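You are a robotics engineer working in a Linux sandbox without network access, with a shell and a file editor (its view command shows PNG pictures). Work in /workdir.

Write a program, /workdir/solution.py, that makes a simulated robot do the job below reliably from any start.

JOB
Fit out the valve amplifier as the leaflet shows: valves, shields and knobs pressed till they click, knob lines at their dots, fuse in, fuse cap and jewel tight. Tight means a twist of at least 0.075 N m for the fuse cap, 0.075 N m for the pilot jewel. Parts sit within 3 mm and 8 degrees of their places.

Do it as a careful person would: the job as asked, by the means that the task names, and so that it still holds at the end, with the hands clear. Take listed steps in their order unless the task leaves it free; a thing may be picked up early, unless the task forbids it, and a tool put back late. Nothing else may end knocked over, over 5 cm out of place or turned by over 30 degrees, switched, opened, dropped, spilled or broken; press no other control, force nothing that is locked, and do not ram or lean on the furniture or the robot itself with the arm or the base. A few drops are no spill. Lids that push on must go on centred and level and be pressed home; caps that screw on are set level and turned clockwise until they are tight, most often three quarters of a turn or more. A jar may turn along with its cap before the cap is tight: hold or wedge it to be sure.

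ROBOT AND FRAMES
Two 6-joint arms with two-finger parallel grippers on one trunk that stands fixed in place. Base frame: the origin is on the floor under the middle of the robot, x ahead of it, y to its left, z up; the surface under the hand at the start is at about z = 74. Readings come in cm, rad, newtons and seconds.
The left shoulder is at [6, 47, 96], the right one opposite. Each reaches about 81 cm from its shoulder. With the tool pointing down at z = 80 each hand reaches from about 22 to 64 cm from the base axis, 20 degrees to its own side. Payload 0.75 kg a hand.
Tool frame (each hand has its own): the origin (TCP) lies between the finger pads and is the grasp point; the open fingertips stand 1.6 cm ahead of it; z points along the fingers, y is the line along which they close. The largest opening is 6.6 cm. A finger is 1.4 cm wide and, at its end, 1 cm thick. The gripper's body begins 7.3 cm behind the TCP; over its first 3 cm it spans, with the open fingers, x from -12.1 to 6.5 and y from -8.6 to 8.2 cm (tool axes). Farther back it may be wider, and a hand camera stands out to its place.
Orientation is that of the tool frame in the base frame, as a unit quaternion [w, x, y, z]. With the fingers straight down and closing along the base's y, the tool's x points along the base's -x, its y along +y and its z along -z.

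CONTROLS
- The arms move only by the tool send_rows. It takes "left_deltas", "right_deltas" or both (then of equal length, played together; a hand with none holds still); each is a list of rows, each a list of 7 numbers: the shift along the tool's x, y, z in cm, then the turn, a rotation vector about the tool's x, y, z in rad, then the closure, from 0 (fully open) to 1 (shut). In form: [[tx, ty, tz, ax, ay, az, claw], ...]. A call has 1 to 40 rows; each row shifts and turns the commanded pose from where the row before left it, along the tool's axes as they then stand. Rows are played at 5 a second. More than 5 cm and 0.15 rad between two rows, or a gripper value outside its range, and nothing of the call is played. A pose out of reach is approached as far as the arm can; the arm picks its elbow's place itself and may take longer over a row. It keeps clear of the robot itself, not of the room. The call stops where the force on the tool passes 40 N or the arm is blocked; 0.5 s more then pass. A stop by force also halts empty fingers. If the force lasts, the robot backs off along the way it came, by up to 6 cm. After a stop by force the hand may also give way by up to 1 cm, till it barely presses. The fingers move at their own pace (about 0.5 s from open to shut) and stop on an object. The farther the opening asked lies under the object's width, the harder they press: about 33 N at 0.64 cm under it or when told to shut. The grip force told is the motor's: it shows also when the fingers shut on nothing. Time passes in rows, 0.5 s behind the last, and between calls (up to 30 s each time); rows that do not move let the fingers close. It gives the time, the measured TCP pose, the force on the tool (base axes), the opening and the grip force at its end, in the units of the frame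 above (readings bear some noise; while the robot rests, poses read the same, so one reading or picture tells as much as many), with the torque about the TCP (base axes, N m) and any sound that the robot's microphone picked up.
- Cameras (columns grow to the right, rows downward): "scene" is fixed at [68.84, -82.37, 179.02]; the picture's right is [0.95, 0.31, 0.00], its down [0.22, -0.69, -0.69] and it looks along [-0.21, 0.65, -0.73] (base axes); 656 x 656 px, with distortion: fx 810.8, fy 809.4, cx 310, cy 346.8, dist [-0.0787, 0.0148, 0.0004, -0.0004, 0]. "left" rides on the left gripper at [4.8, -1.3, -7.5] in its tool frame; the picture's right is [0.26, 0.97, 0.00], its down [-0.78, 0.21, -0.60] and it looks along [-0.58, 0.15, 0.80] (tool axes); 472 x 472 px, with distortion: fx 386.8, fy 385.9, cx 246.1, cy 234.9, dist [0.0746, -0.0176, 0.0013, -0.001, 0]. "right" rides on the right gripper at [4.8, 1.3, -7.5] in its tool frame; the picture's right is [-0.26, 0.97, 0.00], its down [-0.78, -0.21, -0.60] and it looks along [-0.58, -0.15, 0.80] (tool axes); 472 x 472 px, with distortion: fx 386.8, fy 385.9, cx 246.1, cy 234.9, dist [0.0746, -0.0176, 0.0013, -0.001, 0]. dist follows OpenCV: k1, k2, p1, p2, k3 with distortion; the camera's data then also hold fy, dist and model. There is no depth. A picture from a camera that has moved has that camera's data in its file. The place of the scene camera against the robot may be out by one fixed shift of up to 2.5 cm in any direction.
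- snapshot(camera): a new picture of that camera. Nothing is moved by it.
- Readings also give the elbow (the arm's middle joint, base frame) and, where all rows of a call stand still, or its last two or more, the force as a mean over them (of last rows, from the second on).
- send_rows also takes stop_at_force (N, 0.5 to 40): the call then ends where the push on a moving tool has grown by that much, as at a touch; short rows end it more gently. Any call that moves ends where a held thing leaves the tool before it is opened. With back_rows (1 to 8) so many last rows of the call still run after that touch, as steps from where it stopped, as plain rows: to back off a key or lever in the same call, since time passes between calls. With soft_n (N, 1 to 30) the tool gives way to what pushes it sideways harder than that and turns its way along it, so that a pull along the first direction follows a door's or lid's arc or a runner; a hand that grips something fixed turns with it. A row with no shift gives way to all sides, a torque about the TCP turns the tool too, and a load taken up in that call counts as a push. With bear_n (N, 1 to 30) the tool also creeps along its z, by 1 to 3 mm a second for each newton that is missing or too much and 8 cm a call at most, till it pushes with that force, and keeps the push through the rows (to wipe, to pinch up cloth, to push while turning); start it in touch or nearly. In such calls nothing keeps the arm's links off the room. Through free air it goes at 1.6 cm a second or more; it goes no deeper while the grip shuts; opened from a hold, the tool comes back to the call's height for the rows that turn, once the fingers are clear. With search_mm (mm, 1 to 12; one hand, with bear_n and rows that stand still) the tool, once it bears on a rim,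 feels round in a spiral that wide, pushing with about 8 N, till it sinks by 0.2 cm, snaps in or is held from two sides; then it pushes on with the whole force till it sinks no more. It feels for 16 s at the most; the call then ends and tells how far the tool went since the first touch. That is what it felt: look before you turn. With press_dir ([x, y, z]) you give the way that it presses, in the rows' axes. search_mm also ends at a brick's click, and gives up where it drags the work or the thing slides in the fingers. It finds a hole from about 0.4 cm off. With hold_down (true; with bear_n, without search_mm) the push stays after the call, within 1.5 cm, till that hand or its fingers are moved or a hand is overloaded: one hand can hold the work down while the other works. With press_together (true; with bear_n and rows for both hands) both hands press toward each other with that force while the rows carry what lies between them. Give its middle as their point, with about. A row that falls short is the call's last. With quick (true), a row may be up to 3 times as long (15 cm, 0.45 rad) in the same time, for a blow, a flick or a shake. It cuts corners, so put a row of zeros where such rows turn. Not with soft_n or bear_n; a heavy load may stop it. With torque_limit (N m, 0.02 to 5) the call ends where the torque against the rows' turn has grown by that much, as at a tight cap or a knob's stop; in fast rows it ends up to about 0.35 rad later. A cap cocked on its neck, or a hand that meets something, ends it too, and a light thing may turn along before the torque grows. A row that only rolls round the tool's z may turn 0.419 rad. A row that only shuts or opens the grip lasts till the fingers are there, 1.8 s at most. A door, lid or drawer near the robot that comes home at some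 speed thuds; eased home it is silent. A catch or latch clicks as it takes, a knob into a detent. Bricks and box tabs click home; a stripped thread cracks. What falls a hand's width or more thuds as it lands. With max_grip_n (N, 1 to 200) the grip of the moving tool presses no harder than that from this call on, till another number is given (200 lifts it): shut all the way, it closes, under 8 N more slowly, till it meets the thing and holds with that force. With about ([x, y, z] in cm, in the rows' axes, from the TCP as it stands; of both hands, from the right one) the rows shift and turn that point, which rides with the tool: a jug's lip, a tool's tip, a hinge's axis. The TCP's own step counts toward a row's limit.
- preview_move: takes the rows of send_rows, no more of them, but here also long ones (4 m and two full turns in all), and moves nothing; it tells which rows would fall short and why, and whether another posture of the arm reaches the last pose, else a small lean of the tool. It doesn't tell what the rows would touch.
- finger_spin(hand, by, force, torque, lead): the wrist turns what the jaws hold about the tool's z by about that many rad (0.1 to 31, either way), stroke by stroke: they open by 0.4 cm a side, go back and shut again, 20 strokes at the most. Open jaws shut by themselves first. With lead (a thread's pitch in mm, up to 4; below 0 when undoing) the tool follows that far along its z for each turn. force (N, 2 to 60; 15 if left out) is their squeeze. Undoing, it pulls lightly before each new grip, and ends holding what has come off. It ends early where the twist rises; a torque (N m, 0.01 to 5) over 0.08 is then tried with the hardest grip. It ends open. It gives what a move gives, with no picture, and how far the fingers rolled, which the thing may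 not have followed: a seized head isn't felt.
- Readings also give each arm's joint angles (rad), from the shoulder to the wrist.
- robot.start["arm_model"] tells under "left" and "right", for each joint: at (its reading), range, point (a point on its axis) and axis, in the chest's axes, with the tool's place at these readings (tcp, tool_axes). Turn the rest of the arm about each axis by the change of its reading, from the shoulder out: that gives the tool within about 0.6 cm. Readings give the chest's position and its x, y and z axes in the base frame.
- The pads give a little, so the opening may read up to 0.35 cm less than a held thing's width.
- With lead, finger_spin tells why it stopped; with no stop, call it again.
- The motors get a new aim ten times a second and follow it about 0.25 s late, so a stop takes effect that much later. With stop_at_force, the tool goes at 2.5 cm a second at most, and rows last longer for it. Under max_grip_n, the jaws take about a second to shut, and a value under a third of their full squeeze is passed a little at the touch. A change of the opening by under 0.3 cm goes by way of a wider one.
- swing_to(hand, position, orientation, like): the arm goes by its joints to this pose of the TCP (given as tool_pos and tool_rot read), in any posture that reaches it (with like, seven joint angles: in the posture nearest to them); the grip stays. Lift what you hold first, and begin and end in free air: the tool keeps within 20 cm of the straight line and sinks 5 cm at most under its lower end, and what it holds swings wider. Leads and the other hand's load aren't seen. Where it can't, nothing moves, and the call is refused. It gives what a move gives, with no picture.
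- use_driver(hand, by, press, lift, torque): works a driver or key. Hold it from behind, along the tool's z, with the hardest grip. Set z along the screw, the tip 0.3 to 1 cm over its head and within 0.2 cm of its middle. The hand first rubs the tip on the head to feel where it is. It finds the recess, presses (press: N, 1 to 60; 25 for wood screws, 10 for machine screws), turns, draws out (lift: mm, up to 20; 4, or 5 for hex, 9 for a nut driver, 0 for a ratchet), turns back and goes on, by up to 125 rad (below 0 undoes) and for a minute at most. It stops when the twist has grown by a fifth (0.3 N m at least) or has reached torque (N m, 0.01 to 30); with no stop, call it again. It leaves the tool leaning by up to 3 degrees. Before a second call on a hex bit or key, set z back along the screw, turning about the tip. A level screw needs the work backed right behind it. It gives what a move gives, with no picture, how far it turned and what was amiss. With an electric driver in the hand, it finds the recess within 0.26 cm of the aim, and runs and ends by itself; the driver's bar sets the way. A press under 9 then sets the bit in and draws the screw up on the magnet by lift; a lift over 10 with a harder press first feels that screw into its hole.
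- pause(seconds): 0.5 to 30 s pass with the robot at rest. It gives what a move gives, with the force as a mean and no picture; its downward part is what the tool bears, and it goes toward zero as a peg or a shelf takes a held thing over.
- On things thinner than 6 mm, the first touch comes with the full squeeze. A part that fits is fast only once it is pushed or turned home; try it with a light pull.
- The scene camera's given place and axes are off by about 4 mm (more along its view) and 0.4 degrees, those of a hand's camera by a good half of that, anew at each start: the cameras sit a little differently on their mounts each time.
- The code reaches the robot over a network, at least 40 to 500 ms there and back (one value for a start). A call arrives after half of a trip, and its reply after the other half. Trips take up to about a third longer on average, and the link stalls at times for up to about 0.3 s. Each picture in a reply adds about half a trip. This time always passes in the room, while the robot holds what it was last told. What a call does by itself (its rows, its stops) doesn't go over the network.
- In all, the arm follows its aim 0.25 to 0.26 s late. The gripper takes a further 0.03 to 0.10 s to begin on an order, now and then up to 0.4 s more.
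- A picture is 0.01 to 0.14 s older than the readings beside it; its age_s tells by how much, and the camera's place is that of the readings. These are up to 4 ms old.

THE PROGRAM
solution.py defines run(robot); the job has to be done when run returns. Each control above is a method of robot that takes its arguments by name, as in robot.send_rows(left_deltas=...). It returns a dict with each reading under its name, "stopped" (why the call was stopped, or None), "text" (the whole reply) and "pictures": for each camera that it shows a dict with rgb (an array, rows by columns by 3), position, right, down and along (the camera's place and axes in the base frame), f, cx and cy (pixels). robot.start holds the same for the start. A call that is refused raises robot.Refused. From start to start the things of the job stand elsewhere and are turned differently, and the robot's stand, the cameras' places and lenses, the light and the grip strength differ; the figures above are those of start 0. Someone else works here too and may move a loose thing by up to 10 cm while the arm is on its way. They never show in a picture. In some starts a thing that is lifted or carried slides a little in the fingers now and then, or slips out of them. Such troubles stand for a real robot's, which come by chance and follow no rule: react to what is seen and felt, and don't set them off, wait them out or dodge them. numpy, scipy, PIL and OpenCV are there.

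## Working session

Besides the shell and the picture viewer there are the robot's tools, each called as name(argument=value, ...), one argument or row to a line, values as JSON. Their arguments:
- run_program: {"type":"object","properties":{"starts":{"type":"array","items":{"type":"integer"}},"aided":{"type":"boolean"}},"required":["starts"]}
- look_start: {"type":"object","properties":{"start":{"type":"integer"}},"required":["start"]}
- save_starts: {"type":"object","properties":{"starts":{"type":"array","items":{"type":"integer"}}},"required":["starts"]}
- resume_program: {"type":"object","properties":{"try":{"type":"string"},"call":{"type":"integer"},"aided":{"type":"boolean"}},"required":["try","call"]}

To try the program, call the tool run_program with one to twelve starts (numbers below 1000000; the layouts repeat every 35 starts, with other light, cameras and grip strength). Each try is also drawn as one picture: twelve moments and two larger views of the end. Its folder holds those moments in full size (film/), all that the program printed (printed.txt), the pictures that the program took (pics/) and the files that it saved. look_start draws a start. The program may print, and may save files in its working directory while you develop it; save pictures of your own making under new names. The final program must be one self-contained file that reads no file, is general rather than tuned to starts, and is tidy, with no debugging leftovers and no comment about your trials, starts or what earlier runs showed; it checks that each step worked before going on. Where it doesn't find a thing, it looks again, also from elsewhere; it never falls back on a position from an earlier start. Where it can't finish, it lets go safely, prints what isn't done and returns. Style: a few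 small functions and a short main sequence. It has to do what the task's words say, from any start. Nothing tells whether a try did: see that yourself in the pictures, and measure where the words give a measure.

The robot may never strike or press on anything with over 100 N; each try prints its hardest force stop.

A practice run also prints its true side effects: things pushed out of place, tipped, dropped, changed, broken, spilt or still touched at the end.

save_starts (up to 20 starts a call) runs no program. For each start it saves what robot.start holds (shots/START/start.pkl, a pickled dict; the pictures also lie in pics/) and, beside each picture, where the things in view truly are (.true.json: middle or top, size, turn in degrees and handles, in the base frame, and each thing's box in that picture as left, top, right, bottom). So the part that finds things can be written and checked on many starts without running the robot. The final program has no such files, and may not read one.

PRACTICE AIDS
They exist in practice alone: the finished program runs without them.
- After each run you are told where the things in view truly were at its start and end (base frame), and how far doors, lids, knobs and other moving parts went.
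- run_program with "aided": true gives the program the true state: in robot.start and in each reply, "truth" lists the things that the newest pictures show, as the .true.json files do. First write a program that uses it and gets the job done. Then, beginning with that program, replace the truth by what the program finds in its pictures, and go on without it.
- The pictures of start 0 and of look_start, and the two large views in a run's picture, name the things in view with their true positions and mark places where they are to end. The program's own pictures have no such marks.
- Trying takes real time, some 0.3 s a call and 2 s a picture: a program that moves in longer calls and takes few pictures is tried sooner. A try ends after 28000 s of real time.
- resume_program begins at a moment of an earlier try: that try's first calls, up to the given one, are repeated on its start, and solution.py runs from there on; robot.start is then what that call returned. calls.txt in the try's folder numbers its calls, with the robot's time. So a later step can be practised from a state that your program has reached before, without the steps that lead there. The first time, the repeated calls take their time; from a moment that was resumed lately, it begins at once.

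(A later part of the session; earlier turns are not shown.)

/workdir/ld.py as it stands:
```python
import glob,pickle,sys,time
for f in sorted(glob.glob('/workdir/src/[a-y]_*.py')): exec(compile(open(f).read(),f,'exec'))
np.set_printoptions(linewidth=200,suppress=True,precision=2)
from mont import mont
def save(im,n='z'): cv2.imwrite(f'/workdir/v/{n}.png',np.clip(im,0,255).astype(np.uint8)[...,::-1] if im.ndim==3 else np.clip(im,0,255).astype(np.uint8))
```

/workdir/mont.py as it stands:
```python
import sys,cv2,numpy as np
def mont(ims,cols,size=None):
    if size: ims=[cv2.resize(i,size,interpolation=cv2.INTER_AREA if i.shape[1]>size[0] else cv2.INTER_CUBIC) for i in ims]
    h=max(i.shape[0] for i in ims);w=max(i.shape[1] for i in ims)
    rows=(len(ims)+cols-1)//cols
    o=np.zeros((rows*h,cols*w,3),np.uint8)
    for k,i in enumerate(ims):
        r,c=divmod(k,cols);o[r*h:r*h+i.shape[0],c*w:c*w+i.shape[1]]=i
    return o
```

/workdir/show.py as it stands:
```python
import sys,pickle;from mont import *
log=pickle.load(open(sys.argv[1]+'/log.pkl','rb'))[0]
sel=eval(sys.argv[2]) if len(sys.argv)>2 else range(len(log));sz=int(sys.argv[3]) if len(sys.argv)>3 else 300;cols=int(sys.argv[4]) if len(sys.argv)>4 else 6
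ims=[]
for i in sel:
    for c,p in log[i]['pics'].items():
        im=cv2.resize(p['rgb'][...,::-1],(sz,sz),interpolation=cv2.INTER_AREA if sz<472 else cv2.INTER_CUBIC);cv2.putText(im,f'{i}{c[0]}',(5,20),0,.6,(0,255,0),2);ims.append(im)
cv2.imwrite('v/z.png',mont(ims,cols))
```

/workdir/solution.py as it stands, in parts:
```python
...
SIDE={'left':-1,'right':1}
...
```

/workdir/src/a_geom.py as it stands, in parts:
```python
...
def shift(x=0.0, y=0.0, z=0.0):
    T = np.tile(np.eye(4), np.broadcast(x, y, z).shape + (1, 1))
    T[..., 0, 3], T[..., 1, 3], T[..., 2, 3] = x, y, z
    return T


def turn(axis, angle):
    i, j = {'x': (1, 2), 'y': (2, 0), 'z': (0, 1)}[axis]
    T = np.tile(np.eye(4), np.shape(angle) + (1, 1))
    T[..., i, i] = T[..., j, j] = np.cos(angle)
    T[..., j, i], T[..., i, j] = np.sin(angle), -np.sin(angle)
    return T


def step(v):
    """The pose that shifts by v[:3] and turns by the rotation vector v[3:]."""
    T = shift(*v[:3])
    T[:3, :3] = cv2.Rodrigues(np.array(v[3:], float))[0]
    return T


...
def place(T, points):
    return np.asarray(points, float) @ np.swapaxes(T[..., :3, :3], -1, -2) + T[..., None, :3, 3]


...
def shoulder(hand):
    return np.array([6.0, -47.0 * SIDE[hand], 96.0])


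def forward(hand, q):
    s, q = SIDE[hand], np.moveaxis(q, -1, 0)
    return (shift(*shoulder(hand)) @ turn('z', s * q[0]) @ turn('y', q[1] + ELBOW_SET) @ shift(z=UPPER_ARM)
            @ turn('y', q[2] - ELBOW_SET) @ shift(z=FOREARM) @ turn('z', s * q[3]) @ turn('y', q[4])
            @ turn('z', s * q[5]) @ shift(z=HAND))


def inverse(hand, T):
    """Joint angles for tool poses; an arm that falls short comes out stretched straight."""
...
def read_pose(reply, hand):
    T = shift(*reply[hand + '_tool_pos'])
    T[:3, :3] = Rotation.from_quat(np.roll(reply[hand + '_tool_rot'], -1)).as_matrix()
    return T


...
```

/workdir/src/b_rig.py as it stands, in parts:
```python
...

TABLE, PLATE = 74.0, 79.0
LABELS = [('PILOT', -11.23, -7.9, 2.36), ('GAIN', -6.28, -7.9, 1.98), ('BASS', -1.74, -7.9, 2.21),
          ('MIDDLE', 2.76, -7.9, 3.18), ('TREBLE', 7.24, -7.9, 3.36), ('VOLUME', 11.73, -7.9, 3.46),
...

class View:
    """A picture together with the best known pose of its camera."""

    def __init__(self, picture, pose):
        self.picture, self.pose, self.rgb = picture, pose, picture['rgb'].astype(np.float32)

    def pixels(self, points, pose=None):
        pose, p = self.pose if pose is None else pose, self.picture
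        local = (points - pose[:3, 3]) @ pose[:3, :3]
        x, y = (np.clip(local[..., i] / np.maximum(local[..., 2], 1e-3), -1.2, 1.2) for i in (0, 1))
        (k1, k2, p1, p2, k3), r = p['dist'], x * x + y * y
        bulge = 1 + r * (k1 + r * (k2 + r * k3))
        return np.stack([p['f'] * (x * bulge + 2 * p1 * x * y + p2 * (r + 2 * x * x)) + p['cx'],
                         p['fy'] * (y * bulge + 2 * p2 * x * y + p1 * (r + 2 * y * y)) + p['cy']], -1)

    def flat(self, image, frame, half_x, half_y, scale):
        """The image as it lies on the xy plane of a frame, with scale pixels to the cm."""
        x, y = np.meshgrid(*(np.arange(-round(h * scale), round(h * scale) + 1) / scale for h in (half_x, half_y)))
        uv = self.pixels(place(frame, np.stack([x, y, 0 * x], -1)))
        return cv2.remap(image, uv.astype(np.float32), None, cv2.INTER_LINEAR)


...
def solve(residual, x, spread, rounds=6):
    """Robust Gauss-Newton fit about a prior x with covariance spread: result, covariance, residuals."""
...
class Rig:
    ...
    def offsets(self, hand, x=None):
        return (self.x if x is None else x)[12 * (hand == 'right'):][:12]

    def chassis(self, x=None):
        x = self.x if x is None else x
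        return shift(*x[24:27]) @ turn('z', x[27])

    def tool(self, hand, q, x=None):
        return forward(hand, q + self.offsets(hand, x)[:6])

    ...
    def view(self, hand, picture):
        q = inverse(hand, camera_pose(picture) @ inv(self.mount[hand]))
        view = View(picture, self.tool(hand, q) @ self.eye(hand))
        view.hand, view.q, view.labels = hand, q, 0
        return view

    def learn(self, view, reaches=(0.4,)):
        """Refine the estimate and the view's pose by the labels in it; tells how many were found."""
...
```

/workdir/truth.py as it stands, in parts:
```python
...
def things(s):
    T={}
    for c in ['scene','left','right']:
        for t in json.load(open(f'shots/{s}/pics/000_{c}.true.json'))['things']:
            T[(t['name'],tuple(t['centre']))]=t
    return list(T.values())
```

```bash
cd /workdir; cat > t2.py <<'E'
from ld import *
OB=[]
def runs():
    for s in (14,20,16,11): yield pickle.load(open(f'runs/008_start{s}/log.pkl','rb'))
    from truth import things
    yield pickle.load(open('runs/005_start0/log.pkl','rb')),things(0),pickle.load(open('shots/0/start.pkl','rb'))
for log,T,st in runs():
    ch=[t for t in T if 'chassis' in t['name']][0]
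    rig=Rig(st);rig.x[[24,25,27]]=*ch['centre'][:2],ch['yaw']*DEG;rig.spread[24,24]=rig.spread[25,25]=.1**2;rig.spread[27,27]=.01**2
    V=[]
    for rep in (0,1):
      for i,e in enumerate(log):
        for h,p in e['pics'].items():
            if h=='scene' or (rep==0 and e.get('tag','c')!='c'): continue
            v=rig.view(h,p)
            n=rig.learn(v,(2.5,1,.4) if rep==0 else (.4,))
            if rep and n>=3: k=norm(v.misses,axis=1)<1;V.append((h,v.q,{a:b for a,b in p.items() if a!='rgb'},v.found[k]))
    print(len(V),sum(v[0]=='left' for v in V));OB.append((rig,ch,V))
pickle.dump([(r.x,r.mount,c,V) for r,c,V in OB],open('ob.pkl','wb'))
E
python t2.py; cat > t3.py <<'E'
from ld import *
from scipy.optimize import least_squares
from scipy.sparse import lil_matrix
OB=pickle.load(open('ob.pkl','rb'))
L=np.array([l[1:3] for l in LABELS]);nv=sum(len(o[3]) for o in OB)
def grav(q):
    a=np.sin(q[1]+.196);b=np.sin(q[1]+q[2]);c=np.sin(q[1]+q[2]+q[4])
    return np.array([0,a+.7*b+.25*c,b+.35*c,0,c,0])
class V0(View):
    def __init__(s,p): s.picture=p
G=43
def blocks(x):
    k=0
    yield (x[:36]/.1,list(range(36)));yield (x[36:37]/1,[36]);yield (x[37:43]/GS,list(range(37,43)))
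    for j,(x0,mount,ch,V) in enumerate(OB):
        i0=G+27*j;y=x[i0:i0+27];yield (y/np.r_[Rig.ARM,Rig.ARM,.03,.03,.005],list(range(i0,i0+27)))
        C=shift(ch['centre'][0]+y[24],ch['centre'][1]+y[25],79+x[36])@turn('z',ch['yaw']*DEG+y[26])
        for h,q,p,f in V:
            i1=G+27*len(OB)+6*k;k+=1;e=x[i1:i1+6];o=y[12*(h=='right'):][:12]
            cam=forward(h,q+o[:6]+x[37:43]*grav(q))@mount[h]@step(o[6:])@step(e)
            id=np.argmin(norm(f[:,None,:2]-L,axis=2),1);P=np.c_[L[id]+x[:36].reshape(-1,2)[id],0*id]
            yield (np.r_[(V0(p).pixels(place(C,P),cam)-f[:,3:5]).ravel()/.15,e/Rig.SHOT],list(range(G))+list(range(i0,i0+27))+list(range(i1,i1+6)))
for GS in (1e-5,.02):
    x=np.zeros(G+27*len(OB)+6*nv)
    for j,o in enumerate(OB): x[G+27*j:][:24]=o[0][:24]
    B=list(blocks(x));S=lil_matrix((sum(len(b[0]) for b in B),len(x)));r=0
    for b,c in B: S[r:r+len(b),c]=1;r+=len(b)
    from scipy.optimize._numdiff import approx_derivative,group_columns
    g=group_columns(S);f=lambda x:np.concatenate([b[0] for b in blocks(x)])
    for it in range(4):
        J=approx_derivative(f,x,method='2-point',abs_step=1e-6,sparsity=(S,g)).toarray();r=f(x);w=1/(1+(r/3)**2);H=J.T*w@J;x-=np.linalg.solve(H,J.T@(w*r))
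    sd=np.sqrt(np.diag(inv(H)))
    print('cost',(r**2).sum(),len(r),'z',79+x[36],sd[36],'g',x[37:43]*100,sd[37:43]*100);print((L+x[:36].reshape(-1,2)).round(3).tolist())
    print('shot rms',np.sqrt((x[G+27*len(OB):].reshape(-1,6)**2).mean(0))/Rig.SHOT)
    for j in range(len(OB)): print(x[G+27*j:][:27]*np.r_[[100]*6,1,1,1,100,100,100,[100]*6,1,1,1,100,100,100,1,1,57])
E
python t3.py
```

```text
12 7
8 3
12 6
12 5
26 8
cost 821.0741308200352 2166 z 79.69620579366095 0.05304107079139318 g [0. 0. 0. 0. 0. 0.] [0. 0. 0. 0. 0. 0.]
[[-11.208, -7.898], [-6.214, -7.892], [-1.686, -7.892], [2.812, -7.888], [7.29, -7.895], [11.777, -7.887], [-10.996, -2.193], [-4.207, -2.097], [2.841, -2.091], [9.865, -2.093], [-4.196, 3.128], [0.782, 3.126], [5.586, 3.127], [-6.2, -3.952], [-1.698, -3.953], [2.803, -3.952], [7.308, -3.953], [11.814, -3.954]]
shot rms [0.47 0.54 0.48 0.37 0.37 0.34]
[-0.52 -1.05  3.14  3.59 -5.99 -6.62  0.02  0.45 -0.76 -0.18 -0.01  0.12 -0.34 -0.22  0.18  1.45 -0.93 -0.96  0.01  0.04  0.25 -0.37  0.36  0.23  0.02 -0.03  0.09]
[-0.86  0.38 -0.44  0.98  1.58 -1.69  0.18 -0.17 -0.1   0.2   0.08  0.02  0.23 -1.77  1.92 -0.5  -2.42  1.66  0.08 -0.1  -0.18 -0.18 -0.06 -0.04  0.02  0.01  0.38]
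[ 1.28 -1.27  2.8  -0.79 -5.12 -4.17 -0.19  0.13 -0.17 -0.22 -0.06  0.16 -0.55 -0.6   0.35  1.91 -0.17 -2.6  -0.21 -0.2  -0.36 -0.07  0.22  0.2   0.04 -0.02 -0.17]
[ 0.17  0.02  0.04 -0.39  1.03 -5.35  0.04 -0.05  0.23  0.32  0.14  0.21 -0.85  0.04 -0.48  1.95  1.99 -3.64 -0.09  0.12 -0.01 -0.22  0.03 -0.02 -0.23 -0.02  0.17]
[ 1.37  0.4  -1.25 -4.77 -3.28  1.16  0.16 -0.15 -0.2   0.77 -0.13 -0.21  0.97 -0.69  0.7  -1.29 -5.92  2.06 -0.06 -0.06 -0.42  0.15 -0.06  0.05  0.82  0.02  0.07]
cost 797.7095379764912 2166 z 79.69786811215268 0.058728148149989196 g [ 0.   -0.03  0.3   0.   -0.07  0.  ] [2.   0.1  0.32 2.   0.17 2.  ]
[[-11.205, -7.896], [-6.212, -7.891], [-1.685, -7.891], [2.812, -7.887], [7.289, -7.894], [11.776, -7.886], [-10.993, -2.192], [-4.205, -2.097], [2.842, -2.091], [9.864, -2.093], [-4.194, 3.127], [0.783, 3.126], [5.586, 3.127], [-6.198, -3.952], [-1.697, -3.952], [2.803, -3.952], [7.307, -3.953], [11.813, -3.954]]
shot rms [0.47 0.55 0.49 0.38 0.37 0.34]
[-0.52 -1.05  2.81  3.58 -5.94 -6.62  0.02  0.44 -0.74 -0.17 -0.01  0.12 -0.35 -0.18 -0.12  1.45 -0.95 -0.95  0.01  0.04  0.24 -0.36  0.36  0.23  0.02 -0.03  0.09]
[-0.87  0.38 -0.74  0.99  1.61 -1.71  0.18 -0.18 -0.09  0.21  0.09  0.02  0.23 -1.73  1.62 -0.5  -2.43  1.67  0.08 -0.1  -0.18 -0.17 -0.06 -0.04  0.02  0.01  0.38]
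[ 1.28 -1.26  2.47 -0.8  -5.07 -4.17 -0.19  0.13 -0.16 -0.2  -0.06  0.16 -0.55 -0.54  0.02  1.91 -0.16 -2.6  -0.21 -0.2  -0.37 -0.07  0.22  0.2   0.04 -0.02 -0.17]
[ 0.18  0.02 -0.22 -0.39  1.03 -5.33  0.04 -0.05  0.23  0.33  0.14  0.21 -0.84  0.03 -0.73  1.96  1.98 -3.63 -0.09  0.12 -0.01 -0.22  0.04 -0.02 -0.25 -0.02  0.17]
[ 1.4   0.41 -1.55 -4.74 -3.24  1.16  0.16 -0.16 -0.19  0.77 -0.1  -0.19  0.99 -0.72  0.48 -1.29 -5.93  2.08 -0.06 -0.06 -0.42  0.15 -0.06  0.05  0.8   0.02  0.08]
```

```bash
cd /workdir; python - <<'E'
import re
s=open('src/b_rig.py').read()
a=s.index("LABELS = ");b=s.index("class View")
s=s[:a]+'''LABELS = [('PILOT', -11.21, -7.89, 2.36), ('GAIN', -6.21, -7.89, 1.98), ('BASS', -1.69, -7.89, 2.21),
          ('MIDDLE', 2.81, -7.89, 3.18), ('TREBLE', 7.29, -7.89, 3.36), ('VOLUME', 11.77, -7.89, 3.46),
          ('FUSE', -11.0, -2.19, 2.11), ('PRE 1', -4.21, -2.09, 2.38), ('PRE 2', 2.84, -2.09, 2.33),
          ('PRE 3', 9.86, -2.09, 2.33), ('RECT', -4.2, 3.13, 2.19), ('POWER', 0.78, 3.13, 3.01),
          ('POWER', 5.58, 3.13, 3.01)] + [('.', -6.2 + 4.5 * i, -3.95, 0.54) for i in range(5)]


'''+s[b:]
s=s.replace("74.0, 79.0","74.0, 79.7")
open('src/b_rig.py','w').write(s)
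import pickle
for s in (14,20,16,11):
    log=pickle.load(open(f'runs/008_start{s}/log.pkl','rb'))[0]
    print(s,[(i,e['h'][0],e['tag'][:5]) for i,e in enumerate(log) if e['tag'] not in 'cvf'])
E
python show.py runs/008_start16 "[7,9,20,30,31,32,35,36]" 472 4
```

```text
14 [(0, 'r', 'scene'), (10, 'r', 'point'), (11, 'r', 'point'), (12, 'r', 'point'), (28, 'l', 'recti'), (29, 'l', 'power'), (30, 'l', 'valve'), (31, 'l', 'fuse '), (34, 'l', 'recti'), (35, 'l', 'power'), (36, 'l', 'valve'), (37, 'l', 'fuse ')]
20 [(0, 'r', 'scene'), (10, 'r', 'point'), (11, 'r', 'point'), (12, 'r', 'point'), (28, 'l', 'recti'), (29, 'l', 'power'), (30, 'l', 'power'), (33, 'l', 'recti'), (34, 'l', 'power'), (35, 'l', 'power')]
16 [(0, 'r', 'scene'), (10, 'r', 'point'), (11, 'r', 'point'), (27, 'l', 'recti'), (28, 'l', 'power'), (29, 'l', 'pream'), (32, 'l', 'recti'), (33, 'l', 'power'), (34, 'l', 'pream')]
11 [(0, 'r', 'scene'), (10, 'r', 'point'), (11, 'r', 'point'), (12, 'r', 'point'), (28, 'l', 'recti'), (29, 'l', 'power'), (30, 'l', 'power'), (31, 'l', 'pream'), (34, 'l', 'recti'), (35, 'l', 'power'), (36, 'l', 'power'), (37, 'l', 'pream')]Traceback (most recent call last):
  File "/workdir/show.py", line 6, in <module>
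    for c,p in log[i]['pics'].items():
               ~~~^^^
IndexError: list index out of range
```

View /workdir/v/z.png

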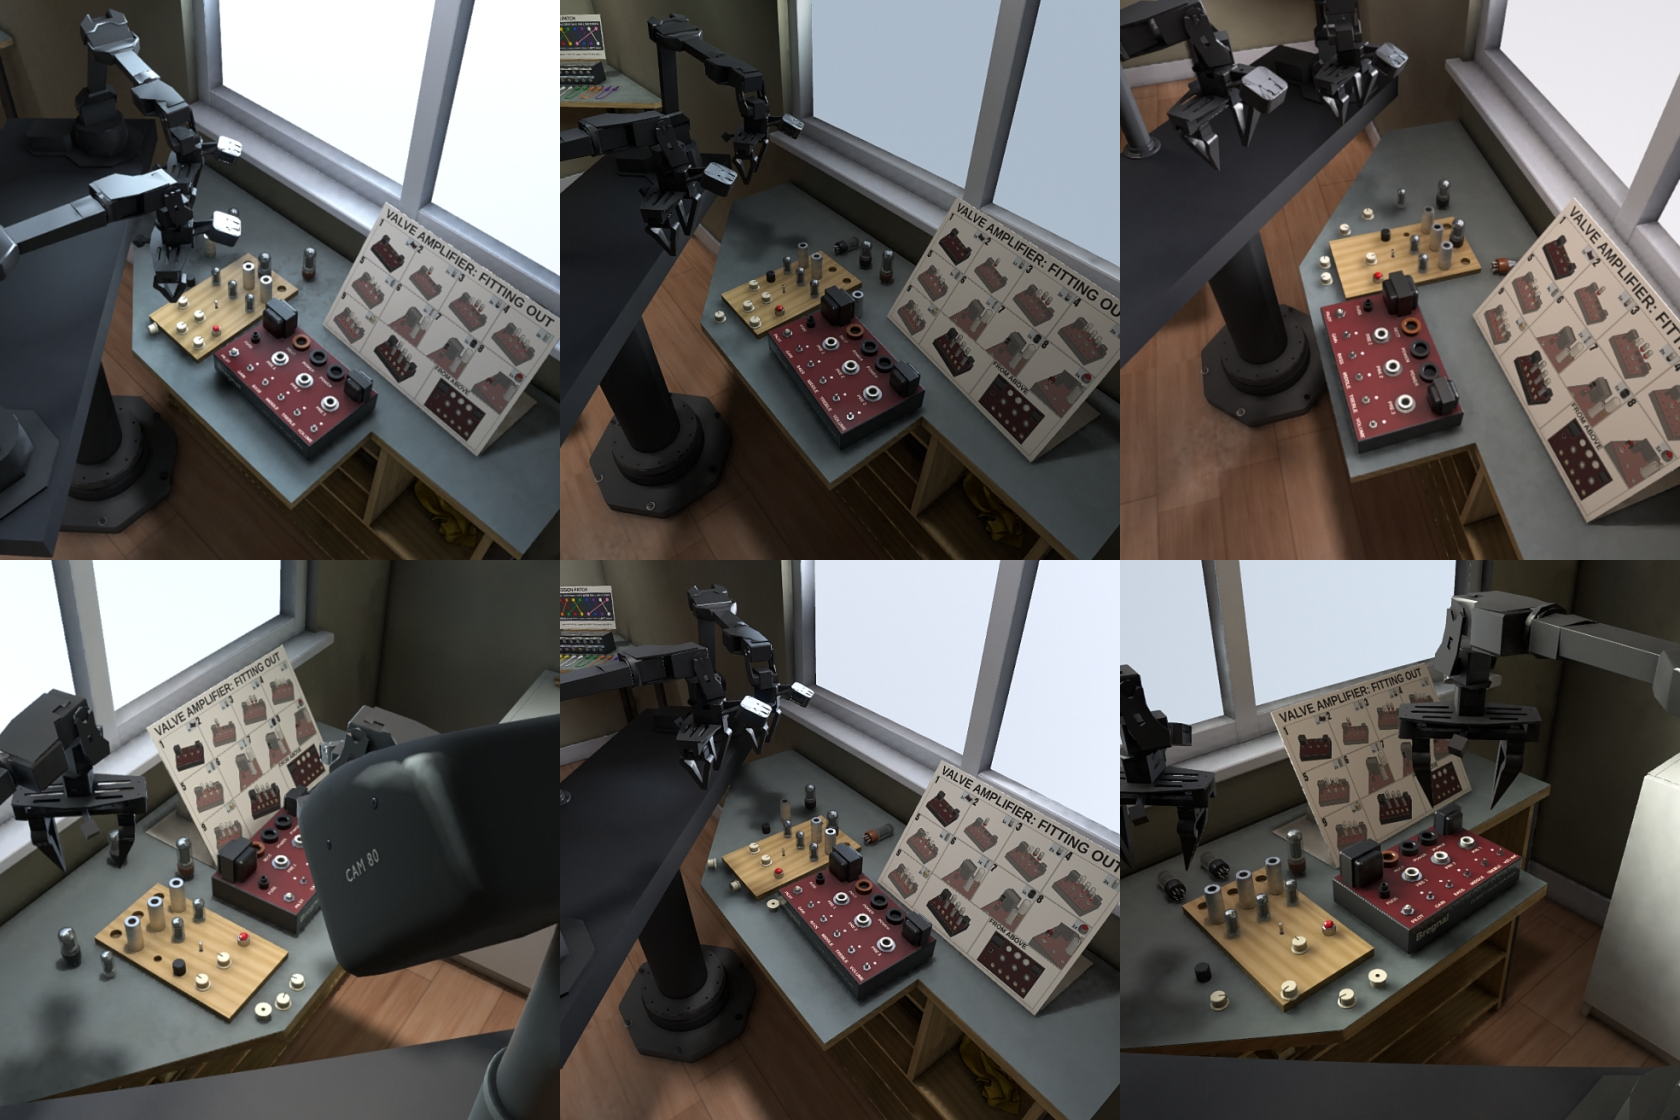

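```bash
cd /workdir; python show.py runs/008_start16 "[9,20,27,30,32,33]" 472 3
```

```text
(no output)
```

View /workdir/v/z.png

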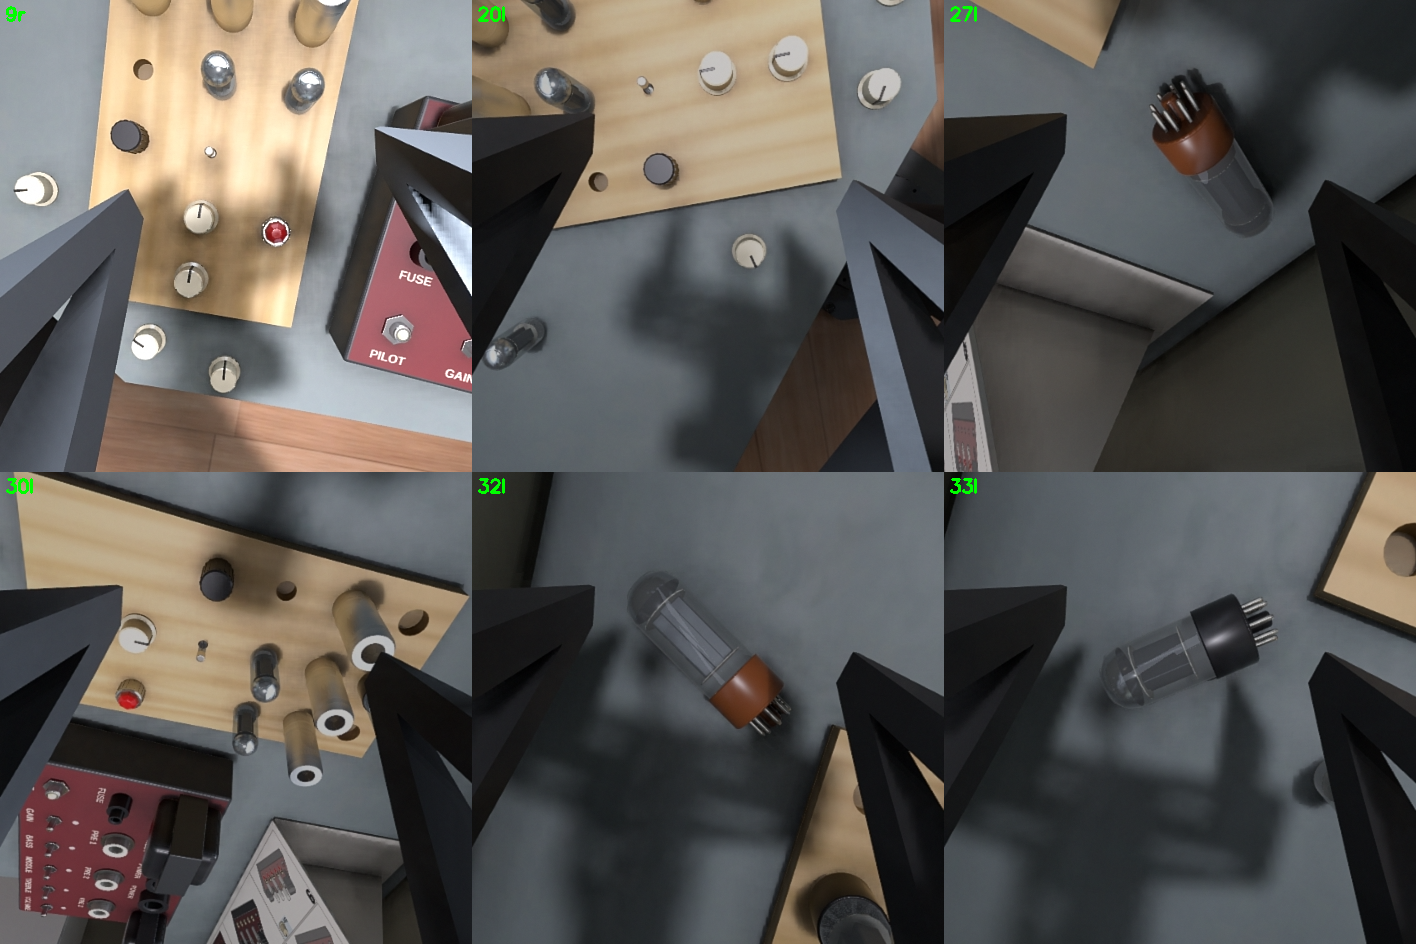

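```bash
cd /workdir; cat > src/c_arm.py <<'E'


# ---------------------------------------------------------------- arms

class Arm:
    """One arm, steered by its joints, with the lag that friction causes in each of them made up for."""

    def __init__(self, robot, rig, hand):
        self.robot, self.rig, self.hand, self.claw = robot, rig, hand, 0.0
        self.lag = np.array([[-4, -28, -14, -7, -12, -7], [4, 16, 10, 7, 3, 7]]) / 1000
        self.note(robot.start)
        self.aim = self.q

    def note(self, reply):
        self.reply, self.q = reply, inverse(self.hand, read_pose(reply, self.hand))
        self.opening = reply[self.hand + '_opening']

    @property
    def pose(self):
        return self.rig.tool(self.hand, self.q)

    def joints(self, pose):
        return inverse(self.hand, pose) - self.rig.offsets(self.hand)[:6]

    def send(self, aims, rest=0, **options):
        """Play joint aims, one a row; False if the robot stopped short."""
        poses = forward(self.hand, np.array([self.aim] + list(aims)))
        rows = [[*map(float, gap(a, b)), self.claw] for a, b in zip(poses, poses[1:])]
        rows += [[0.0] * 6 + [self.claw]] * rest
        for i in range(0, len(rows), 40):
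            self.note(self.robot.send_rows(**{self.hand + '_deltas': rows[i:i + 40]}, **options))
            if self.reply['stopped']:
                self.aim = self.q
                return False
        self.aim = aims[-1] if len(aims) else self.aim
        return True

    def follow(self, path, pace=4.0, rest=0, **options):
        """Go through joint postures at pace cm a row."""
        aims, at, aim = [], self.q, self.aim
        for q in path:
            moving, way = abs(q - at) > 4e-4, (q > at).astype(int)
            goal = np.where(moving, q + self.lag[way, range(6)], aim)
            poses = forward(self.hand, np.linspace(aim, goal, 9))
            size = np.array([gap(a, b) for a, b in zip(poses, poses[1:])]) * 8
            count = 1 + int(max(norm(size[:, :3], axis=1).max() / pace, norm(size[:, 3:], axis=1).max() / 0.14))
            aims += list(np.linspace(aim, goal, count + 1)[1:])
            at, aim = q, goal
        return self.send(aims, rest, **options), moving, way

    def settle(self, pose, tolerance=0.04, tries=6):
        for k in range(tries):
            done, moving, way = self.follow([self.joints(pose)], 2.0, 1)
            self.lag[way[moving], np.flatnonzero(moving)] = (self.aim - self.q)[moving]
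            error = gap(self.pose, pose)
            LOG('  settle',k,(pose[:3,3]-self.pose[:3,3])*10,(self.joints(pose)-self.q)*1000,(self.aim-self.q)*1000)
            if norm(error[:3]) < tolerance and norm(error[3:]) < 0.01:
                break

    def grip(self, claw, **options):
        self.claw = float(claw)
        self.send([], 2, **options)

    def look(self):
        reply=self.robot.snapshot(camera=self.hand)
        view = self.rig.view(self.hand, reply['pictures'][self.hand])
        return view
E
cat > x_dev.py <<'E'

import pickle,time,os
np.set_printoptions(linewidth=220,suppress=True,precision=2)
_f=None
def LOG(*a):
    global _f
    _f=_f or open('log.txt','w');print('[%d]'%W.n,*a,file=_f,flush=True)
class W:
    n=0;T={};pics=[];rec=[]
    def __init__(s,r): s.r=r;s.start=r.start;s.Refused=r.Refused;s.note(r.start)
    def note(s,r):
        if r.get('truth'): W.last=r['truth']
        for t in r.get('truth',[]): W.T[(t['name'],tuple(t['centre']))]=t
    def __getattr__(s,k):
        f=getattr(s.r,k)
        def g(**kw):
            r=f(**kw);W.n+=1;s.note(r)
            if r.get('stopped'): LOG('STOP',r['stopped'][:200])
            x={a:b for a,b in r.items() if not a.startswith(('left_','right_','chest')) and a not in('stopped','text','time','pictures','truth')}
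            if x: LOG('EXTRA',x)
            return r
        return g
def truth(name,near=None):
    c=[t for t in W.T.values() if name in t['name']]
    return min(c,key=lambda t:norm(np.array(t['centre'][:2])-near[:2])) if near is not None else c
def now(name,near):
    c=[t for t in W.last if name in t['name']]
    return min(c,key=lambda t:norm(np.array(t['centre'])-near)) if c else None
def lean(h,p,tilt,roll=0,swing=0):
    d=np.asarray(p)-shoulder(h)
    return shift(*p)@turn('z',np.arctan2(d[1],d[0])+swing*DEG)@turn('y',np.pi-tilt*DEG)@turn('z',roll*DEG)
def okq(h,T,L=59.3):
    q=inverse(h,T);return norm(T[:3,3]-HAND*T[:3,2]-shoulder(h))<L and q[4]>.15 and np.all(q<JOINT_MAX-.08) and np.all(q>JOINT_MIN+.08)
def viewpose(h,X,dist,tilt,roll,swing=0):
    s=SIDE[h];d=np.array([-.45,-.14*s,.88]);d/=norm(d)
    for t in range(tilt,75,3):
        T=lean(h,X,t,roll,swing)@shift(*-(d*dist+[4.8,1.3*s,-7.5]))
        if okq(h,T): return T
    raise Exception('no view')
def snap(a,tag,reach=(.4,)):
    v=a.look();n=a.rig.learn(v,reach) if reach else 0
    W.pics.append(dict(tag=tag,h=a.hand,pic=v.picture,pose=v.pose,q=v.q,x=a.rig.x.copy(),tools={h:b.pose for h,b in W.arms.items()},open={h:b.opening for h,b in W.arms.items()},truth=W.last if hasattr(W,'last') else None,n=W.n))
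    LOG('pic',len(W.pics)-1,tag,n,v.shot/Rig.SHOT if n else '');return v
def goto(a,T,pace=4): return a.follow([a.joints(T)],pace,1)
def line(a,T,pace=1.5,**o):
    P=a.pose;g=gap(P,T);n=1+int(norm(g[:3])/1.5)
    return a.follow([a.joints(P@step(g*(i+1)/n)) for i in range(n)],pace,1,**o)
def park(a): goto(a,lean(a.hand,[28,-32*SIDE[a.hand],104],0,np.clip(a.q[5]*SIDE[a.hand]/DEG,-150,150)))
def checkpoint(name,**kw):
    a=W.arms;pickle.dump(dict(n=W.n,T=W.T,rig=a['left'].rig.__dict__,arms={h:{k:v for k,v in b.__dict__.items() if k not in('robot','rig')} for h,b in a.items()},**kw),open(name+'.ck','wb'));LOG('checkpoint',name)
def restore(robot,path):
    d=pickle.load(open(path,'rb'));rig=Rig.__new__(Rig);rig.__dict__=d['rig'];W.n=d['n'];W.T=d['T'];W.arms={}
    for h in SIDE:
        a=Arm.__new__(Arm);a.__dict__=d['arms'][h];a.robot=robot;a.rig=rig;W.arms[h]=a
    return rig,W.arms['left'],W.arms['right'],d
def dump(): pickle.dump(W.pics,open('pics.pkl','wb'))
def begin(robot):
    rig=Rig(robot.start);W.arms={h:Arm(robot,rig,h) for h in SIDE};L,R=W.arms.values()
    ch=truth('chassis')[0];rig.x[[24,25,27]]=*ch['centre'][:2],ch['yaw']*DEG;rig.spread[24,24]=rig.spread[25,25]=.03**2;rig.spread[27,27]=.005**2
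    C=lambda x,y:place(rig.chassis(),[[x,y,0]])[0]
    park(L);park(R);robot.snapshot(camera='scene')
    for d,t,r in ((26,25,150),(22,10,70),(24,0,0),(22,10,-70),(20,40,-150)):
        goto(R,viewpose('right',C(-2,-2),d,t,r));snap(R,'c',(2.5,1,.4))
    park(R)
    for d,t,r in ((28,30,-150),(28,20,-80),(30,10,0)):
        goto(L,viewpose('left',C(-8,-2),d,t,r));snap(L,'c',(2.5,1,.4))
    park(L);return rig,L,R
E
cat > e6.py <<'E'
def run(robot):
    robot=W(robot);rig,L,R=begin(robot)
    rs=np.random.default_rng(0)
    for k in range(6):
        T=lean('right',[48+rs.random()*12,-20+rs.random()*12,92+rs.random()*4],25+rs.random()*15,rs.normal()*30)
        goto(R,T);R.settle(T,.02,7)
    park(R);checkpoint('a');dump()
    print([(t['name'],t['centre']) for t in W.T.values()])
E
cat > mk.sh <<'E'
cat src/[a-y]_*.py x_dev.py $1 > solution.py
E
sh mk.sh e6.py
```

```text
(no output)
```

run_program(
  starts=[1],
  aided=true,
)

```text
start 1: the program ran to its end; ended at 100 s after 65 calls; force stops 0; side effects: none; picture: runs/009_start1/film.png
truly, at the start (base frame, cm): amplifier chassis middle [56.4, -23.4, 79.7], turned -48.0 degrees; glass fuse middle [39.6, -3.1, 76.0], turned -45.0 degrees; rectifier valve middle [59.9, 8.2, 78.6], turned -65.0 degrees; power valve middle [41.8, 23.2, 77.9], turned 86.0 degrees; power valve middle [49.8, 7.1, 78.4], turned -45.0 degrees; preamp valve middle [39.0, 4.2, 77.6], turned -45.0 degrees; valve shield middle [36.6, 15.6, 77.1], turned -166.0 degrees; preamp valve middle [43.0, 0.3, 77.6], turned -45.0 degrees; valve shield middle [46.4, 3.7, 78.7], turned -45.0 degrees; preamp valve middle [47.0, -3.7, 77.6], turned -45.0 degrees; valve shield middle [50.3, -0.3, 78.7], turned -45.0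 degrees; pointer knob middle [26.4, -9.4, 75.0], turned 122.0 degrees; pointer knob middle [32.8, -9.9, 76.4], turned -45.0 degrees; pointer knob middle [36.8, -13.9, 76.4], turned -45.0 degrees; pointer knob middle [32.2, -2.5, 76.4], turned -45.0 degrees; pointer knob middle [36.2, -6.5, 76.4], turned -45.0 degrees
truly, at the end (base frame, cm): amplifier chassis middle [56.4, -23.4, 79.7], turned -48.0 degrees; glass fuse middle [39.6, -3.1, 76.0], turned -45.0 degrees; rectifier valve middle [59.9, 8.2, 78.6], turned -65.0 degrees; power valve middle [41.8, 23.2, 77.9], turned 86.0 degrees; power valve middle [49.8, 7.1, 78.4], turned -45.0 degrees; preamp valve middle [39.0, 4.2, 77.6], turned -45.0 degrees; valve shield middle [36.6, 15.6, 77.1], turned -166.0 degrees; preamp valve middle [43.0, 0.3, 77.6], turned -45.0 degrees; valve shield middle [46.4, 3.7, 78.7], turned -45.0 degrees; preamp valve middle [47.0, -3.7, 77.6], turned -45.0 degrees; valve shield middle [50.3, -0.3, 78.7], turned -45.0 degrees; pointer knob middle [26.4, -9.4, 75.0], turned 122.0 degrees; pointer knob middle [32.8, -9.9, 76.4], turned -45.0 degrees; pointer knob middle [36.8, -13.9, 76.4], turned -45.0 degrees; pointer knob middle [32.2, -2.5, 76.4], turned -45.0 degrees; pointer knob middle [36.2, -6.5, 76.4], turned -45.0 degrees
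[('amplifier chassis', [56.4, -23.4, 79.7]), ('glass fuse', [39.6, -3.1, 76.0]), ('rectifier valve', [59.9, 8.2, 78.6]), ('power valve', [41.8, 23.2, 77.9]), ('power valve', [49.8, 7.1, 78.4]), ('preamp valve', [39.0, 4.2, 77.6]), ('valve shield', [36.6, 15.6, 77.1]), ('preamp valve', [43.0, 0.3, 77.6]), ('valve shield', [46.4, 3.7, 78.7]), ('preamp valve', [47.0, -3.7, 77.6]), ('valve shield', [50.3, -0.3, 78.7]), ('pointer knob', [26.4, -9.4, 75.0]), ('pointer knob', [32.8, -9.9, 76.4]), ('pointer knob', [36.8, -13.9, 76.4]), ('pointer knob', [32.2, -2.5, 76.4]), ('pointer knob', [36.2, -6.5, 76.4])]
```

```bash
cd /workdir; cut -c1-170 runs/009_start1/log.txt; tail -2 runs/009_start1/calls.txt
```

```text
[1] EXTRA {"left joints allow a turn about the tool's z of": [3.84, -2.094]}
[2] EXTRA {"right joints allow a turn about the tool's z of": [2.269, -3.665]}
[3] EXTRA {'taken': ''}
[4] EXTRA {"right joints allow a turn about the tool's z of": [0.349, -5.585]}
[5] EXTRA {'taken': ''}
[5] pic 0 c 14 [ 0.01  0.03  0.02  0.03  0.01 -0.04]
[6] EXTRA {"right joints allow a turn about the tool's z of": [1.571, -4.363]}
[7] EXTRA {'taken': ''}
[7] pic 1 c 16 [ 0.19  0.09 -0.16 -0.01  0.15 -0.08]
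[8] EXTRA {"right joints allow a turn about the tool's z of": [2.967, -3.142]}
[9] EXTRA {'taken': ''}
[9] pic 2 c 13 [ 0.19 -0.08 -0.09  0.01  0.07 -0.14]
[10] EXTRA {"right joints allow a turn about the tool's z of": [4.363, -1.745]}
[11] EXTRA {'taken': ''}
[11] pic 3 c 10 [ 0.19  0.29  0.35 -0.13  0.04 -0.24]
[12] EXTRA {"right joints allow a turn about the tool's z of": [2.269, -3.84]}
[13] EXTRA {'taken': ''}
[13] pic 4 c 11 [-0.37  0.11  0.1  -0.16  0.03  0.15]
[14] EXTRA {"right joints allow a turn about the tool's z of": [2.094, -3.84]}
[15] EXTRA {"left joints allow a turn about the tool's z of": [5.585, -0.349]}
[16] EXTRA {'taken': ''}
[16] pic 5 c 13 [ 0.05 -0.04 -0.   -0.03 -0.09 -0.07]
[17] EXTRA {"left joints allow a turn about the tool's z of": [4.538, -1.396]}
[18] EXTRA {'taken': ''}
[18] pic 6 c 15 [-0.18 -0.34  0.32  0.19  0.19  0.09]
[19] EXTRA {"left joints allow a turn about the tool's z of": [2.967, -2.967]}
[20] EXTRA {'taken': ''}
[20] pic 7 c 16 [-0.28  0.11  0.04 -0.25 -0.2  -0.05]
[21] EXTRA {"left joints allow a turn about the tool's z of": [2.967, -2.967]}
[22] EXTRA {"right joints allow a turn about the tool's z of": [3.316, -2.793]}
[23] EXTRA {"right joints allow a turn about the tool's z of": [3.316, -2.793]}
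[23]   settle 0 [-0.26 -0.04  5.15] [  0.83 -12.6    7.32  -2.52  -6.49  -1.16] [  4.83 -40.6   17.32  -9.52  -3.49   5.84]
[24] EXTRA {"right joints allow a turn about the tool's z of": [3.316, -2.793]}
[24]   settle 1 [-0.03  0.34  0.12] [-1.74  2.02 -4.78  8.81  5.68  2.63] [  3.09 -38.57  12.54  -0.71  -6.32  -4.37]
[25] EXTRA {"right joints allow a turn about the tool's z of": [3.316, -2.793]}
[25]   settle 2 [-2.13 -2.04  2.13] [  1.52 -10.44   9.56 -10.21   4.31   2.21] [-2.48  5.56 -4.44 -3.21  0.82  8.06]
[26] EXTRA {"right joints allow a turn about the tool's z of": [3.316, -2.793]}
[26]   settle 3 [ 0.86  0.08 -0.15] [  0.8    1.17  -0.59  -5.59  -3.67 -10.74] [  3.9  -37.41  11.94  -6.3   -2.85  -2.68]
[27] EXTRA {"right joints allow a turn about the tool's z of": [3.316, -2.793]}
[27]   settle 4 [-0.24 -0.05 -0.68] [-1.71  0.54  1.04  7.15 -0.37 -1.12] [ 2.18  6.1  -3.41  0.85 -6.69 -5.49]
[28] EXTRA {"right joints allow a turn about the tool's z of": [3.316, -2.793]}
[28]   settle 5 [0.06 1.27 1.94] [ 2.78 -0.51 -5.33 -3.76  3.96  8.71] [ 0.31  5.59  6.62 -6.97 -2.36  3.22]
[29] EXTRA {"right joints allow a turn about the tool's z of": [3.316, -2.793]}
[29]   settle 6 [-1.24 -0.03 -1.76] [ 2.42 -0.79  6.78 -5.26 -3.71  8.95] [  4.61 -38.2    3.37  -4.41  -6.56   6.27]
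[30] EXTRA {"right joints allow a turn about the tool's z of": [3.665, -2.443]}
[31] EXTRA {"right joints allow a turn about the tool's z of": [3.665, -2.443]}
[31]   settle 0 [-0.02 -0.22  0.56] [-1.56 -3.3   5.33  5.46 -5.89 -1.65] [ -1.25 -41.5    8.7   -1.51 -12.58   1.57]
[32] EXTRA {"right joints allow a turn about the tool's z of": [3.665, -2.443]}
[32]   settle 1 [-0.99 -0.63 -3.85] [-0.71  4.47  1.06  3.16  5.4  -3.73] [ -1.96 -37.02   7.68   1.65  -7.18  -2.16]
[33] EXTRA {"right joints allow a turn about the tool's z of": [3.665, -2.443]}
[33]   settle 2 [-1.3   0.57 -0.35] [ 1.18  0.09 -0.85  3.03  5.8  -4.67] [-0.78  5.68  6.83  4.68 -0.77 -6.83]
[34] EXTRA {"right joints allow a turn about the tool's z of": [3.665, -2.443]}
[34]   settle 3 [ 1.19 -0.2   1.68] [ 0.44  0.01 -4.25 -7.41  0.22  9.12] [ 5.05  5.61  4.45 -2.73 -0.55  2.29]
[35] EXTRA {"right joints allow a turn about the tool's z of": [3.665, -2.443]}
[35]   settle 4 [1.18 0.29 2.68] [-0.42 -2.15 -2.28 -0.9  -3.73 -3.39] [ 4.63  3.45  2.17 -5.3  -4.5   2.87]
[36] EXTRA {"right joints allow a turn about the tool's z of": [3.665, -2.443]}
[36]   settle 5 [-0.2   0.58  0.26] [ 0.68  1.99 -5.36  1.14  5.97  2.06] [ -0.1  -35.03  -3.19  -4.16  -1.2    4.35]
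[37] EXTRA {"right joints allow a turn about the tool's z of": [3.665, -2.443]}
[37]   settle 6 [ 0.39 -0.82  1.16] [-2.67 -3.58  3.76  5.33 -3.9  -7.31] [ 1.96  2.11  0.57  2.61 -4.45 -4.44]
[38] EXTRA {"right joints allow a turn about the tool's z of": [3.665, -2.443]}
[39] EXTRA {"right joints allow a turn about the tool's z of": [3.665, -2.443]}
[39]   settle 0 [-0.27 -0.06  0.62] [ 0.19  1.31 -5.6  -0.25  8.73  9.42] [ 0.08  3.42 -5.03 -4.41  4.28  4.98]
[40] EXTRA {"right joints allow a turn about the tool's z of": [3.665, -2.443]}
[40]   settle 1 [0.61 0.35 0.63] [ 0.3  -0.24 -0.57 -0.89 -3.18  5.82] [ 0.19  3.17 -5.6  -5.05  1.1  10.8 ]
[41] EXTRA {"right joints allow a turn about the tool's z of": [3.665, -2.443]}
[41]   settle 2 [-0.08  0.05 -0.47] [ 1.55  0.15  1.32 -5.07 -1.47 -6.72] [ 1.45  3.57 -4.27 -9.48 -2.68  4.08]
[42] EXTRA {"right joints allow a turn about the tool's z of": [3.665, -2.443]}
[42]   settle 3 [0.11 1.44 1.32] [ 0.63 -0.12 -3.29  5.3   0.04 -2.6 ] [ 2.59  3.29  3.54 -4.18 -2.63  1.76]
[43] EXTRA {"right joints allow a turn about the tool's z of": [3.665, -2.443]}
[43]   settle 4 [-0.68  0.24 -1.08] [ 0.74 -0.83  4.92  0.61 -3.62 -2.42] [ 3.33  2.59  0.65  3.22 -6.3  -0.66]
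[44] EXTRA {"right joints allow a turn about the tool's z of": [3.665, -2.443]}
[44]   settle 5 [ 0.03 -1.24 -1.26] [  1.13  -0.31   4.34 -10.91  -2.58   8.83] [  4.45 -35.34   7.88  -7.7   -5.22   8.16]
[45] EXTRA {"right joints allow a turn about the tool's z of": [3.665, -2.443]}
[45]   settle 6 [-0.18 -0.15 -0.78] [ 0.35 -0.13  2.75 -1.58 -2.29 -1.93] [  4.8  -35.16  10.63  -5.76  -7.51   2.15]
[46] EXTRA {"right joints allow a turn about the tool's z of": [2.443, -3.491]}
[47] EXTRA {"right joints allow a turn about the tool's z of": [2.443, -3.665]}
[47]   settle 0 [-0.32  1.02  1.9 ] [-0.79 -2.45 -1.19 10.32 -0.39 -3.35] [ -0.71 -37.79   9.43   2.62   0.72  -1.21]
[48] EXTRA {"right joints allow a turn about the tool's z of": [2.443, -3.665]}
[48]   settle 1 [ 0.97  0.65 -0.08] [-0.61  1.5  -0.51  1.54 -6.09 -6.85] [ -1.31 -36.28   0.14   4.16  -4.99   1.31]
[49] EXTRA {"right joints allow a turn about the tool's z of": [2.443, -3.665]}
[49]   settle 2 [-0.69 -1.06 -1.59] [-0.24  1.83 -0.59 -1.62  7.7  -4.65] [-1.55  5.01 -0.45  2.55  0.19 -3.34]
[50] EXTRA {"right joints allow a turn about the tool's z of": [2.443, -3.491]}
[50]   settle 3 [-0.12  0.45  0.12] [ 0.81 -0.55  1.26 -0.37 -2.93  7.95] [-0.5   4.45  0.81 -6.13 -2.21  4.61]
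[51] EXTRA {"right joints allow a turn about the tool's z of": [2.443, -3.491]}
[51]   settle 4 [ 1.78 -0.35  0.62] [-3.81  0.23 -0.49  5.53 -5.78  0.24] [  1.   -36.05  10.14  -0.24  -5.59  -0.96]
[52] EXTRA {"right joints allow a turn about the tool's z of": [2.443, -3.491]}
[52]   settle 5 [ 0.6  -1.26 -0.3 ] [-3.32  0.99 -1.95  4.06  4.84 -6.6 ] [ -4.87 -35.3   -1.14   6.61  -0.75  -7.8 ]
[53] EXTRA {"right joints allow a turn about the tool's z of": [2.443, -3.665]}
[53]   settle 6 [-1.41  0.35 -0.98] [ 4.39  0.77  0.22 -9.79  4.47 -1.94] [-0.48  5.22 -0.92 -3.18  2.27  2.67]
[54] EXTRA {"right joints allow a turn about the tool's z of": [2.443, -3.491]}
[55] EXTRA {"right joints allow a turn about the tool's z of": [2.443, -3.491]}
[55]   settle 0 [1.59 0.29 0.66] [-0.75  3.5  -7.63 -2.66  4.31  5.27] [-1.23  8.73 -8.55 -8.8   3.56  7.94]
[56] EXTRA {"right joints allow a turn about the tool's z of": [2.443, -3.491]}
[56]   settle 1 [ 0.08 -0.01 -0.14] [ 0.71  0.43 -0.18 -4.17 -0.09  7.74] [ -0.52   9.16  -8.73 -10.3    2.18   6.78]
[57] EXTRA {"right joints allow a turn about the tool's z of": [2.793, -3.142]}
[58] EXTRA {"right joints allow a turn about the tool's z of": [2.793, -3.142]}
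[58]   settle 0 [-0.39  4.14  1.21] [ 5.59  2.82 -5.21  0.35 -6.94 -2.03] [  6.58 -33.24   4.93  -2.83  -4.77   5.92]
[59] EXTRA {"right joints allow a turn about the tool's z of": [2.793, -3.142]}
[59]   settle 1 [-0.27 -0.27  0.19] [-0.36 -3.41  6.61  1.41 -7.04 -5.99] [ 6.22  5.75 -2.13 -1.77 -3.48 -0.07]
[60] EXTRA {"right joints allow a turn about the tool's z of": [2.793, -3.142]}
[60]   settle 2 [ 0.75 -1.27 -0.42] [-3.09 -0.65  2.61  3.22 -2.21 -3.03] [  3.49 -33.88   7.54   0.38  -5.69  -3.11]
[61] EXTRA {"right joints allow a turn about the tool's z of": [2.793, -3.142]}
[61]   settle 3 [ 0.85 -1.17  1.49] [-2.06 -1.17 -3.49 -1.46  5.58  3.14] [ -2.58 -35.05   4.05  -1.07  -0.11   0.03]
[62] EXTRA {"right joints allow a turn about the tool's z of": [2.793, -3.142]}
[62]   settle 4 [0.23 1.72 1.59] [-0.01 -0.4  -1.86  8.9  -5.18 -3.53] [ -2.6  -35.45  -3.98  -1.4   -3.     3.25]
[63] EXTRA {"right joints allow a turn about the tool's z of": [2.793, -3.142]}
[63]   settle 5 [-0.96  0.93 -1.12] [ 1.91  2.   -0.81  1.25  2.02  3.03] [ -0.68 -33.05  -4.8    0.18   1.9    3.06]
[64] EXTRA {"right joints allow a turn about the tool's z of": [2.793, -3.142]}
[64]   settle 6 [ 0.06 -2.18 -1.13] [-3.99 -1.8   5.17  5.44  0.98 -9.15] [ 2.23  3.95  0.37  5.62 -2.02 -5.9 ]
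[65] EXTRA {"right joints allow a turn about the tool's z of": [2.793, -3.142]}
[65] checkpoint a
64 96.9 s send_rows
65 99.7 s send_rows
```

```bash
cd /workdir; cat > t4.py <<'E'
from ld import *
log,T,st=pickle.load(open(f'runs/008_start16/log.pkl','rb'))
rig=Rig(st);A=[];B=[];P=[]
for e in log[1:]:
    h=e['h'];r=e['r'];qj=np.array(r[h+'_joint angles'])[[0,1,3,4,5,6]];qp=inverse(h,read_pose(r,h));qc=rig.view(h,e['pics'][h]).q
    A.append(qp-qj);B.append(qc-qj);P.append(np.r_[gap(forward(h,qj),read_pose(r,h)),gap(forward(h,qc),read_pose(r,h))])
A,B,P=map(np.array,(A,B,P))
print(A.mean(0)*1e3,A.std(0)*1e3);print(B[:15].mean(0)*1e3,B[:15].std(0)*1e3,B[15:].std(0)*1e3);print(P.std(0)*np.tile([10,10,10,1e3,1e3,1e3],2))
print((np.array([e['r'][e['h']+'_joint angles'] for e in log])[:8]*1000/1.534))
E
python t4.py
```

```text
[ 0.02  0.08 -0.16 -0.52  0.26  1.47] [0.79 0.98 1.49 2.07 1.77 2.4 ]
[-2.45 -0.51 -0.42 -0.05  0.2  -0.88] [2.02 2.15 4.1  2.04 1.98 2.11] [0.83 1.48 3.52 0.75 3.08 0.85]
[0.28 0.3  0.3  0.91 1.23 1.43 0.57 0.89 0.18 1.51 1.6  0.96]
[[ 381.36 -178.62    0.   1306.39    3.26  923.73  663.62]
 [ 415.25  453.06    0.    631.68    4.56  966.1    26.08]
 [ 340.29  407.43    0.    805.74   13.69  741.85 -855.28]
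 [ 456.32  473.27    0.    640.81   -4.56  823.99  856.58]
 [ 391.13  247.72    0.   1177.31   29.34  127.12 1844.2 ]
 [ 322.03  397.      0.    688.4    13.69  681.23 1860.5 ]
 [ 615.38   -1.3     0.   1329.86   12.39  411.99 1854.63]
 [ 511.08  157.11    0.   1110.17   11.08  462.19 1859.19]]
```

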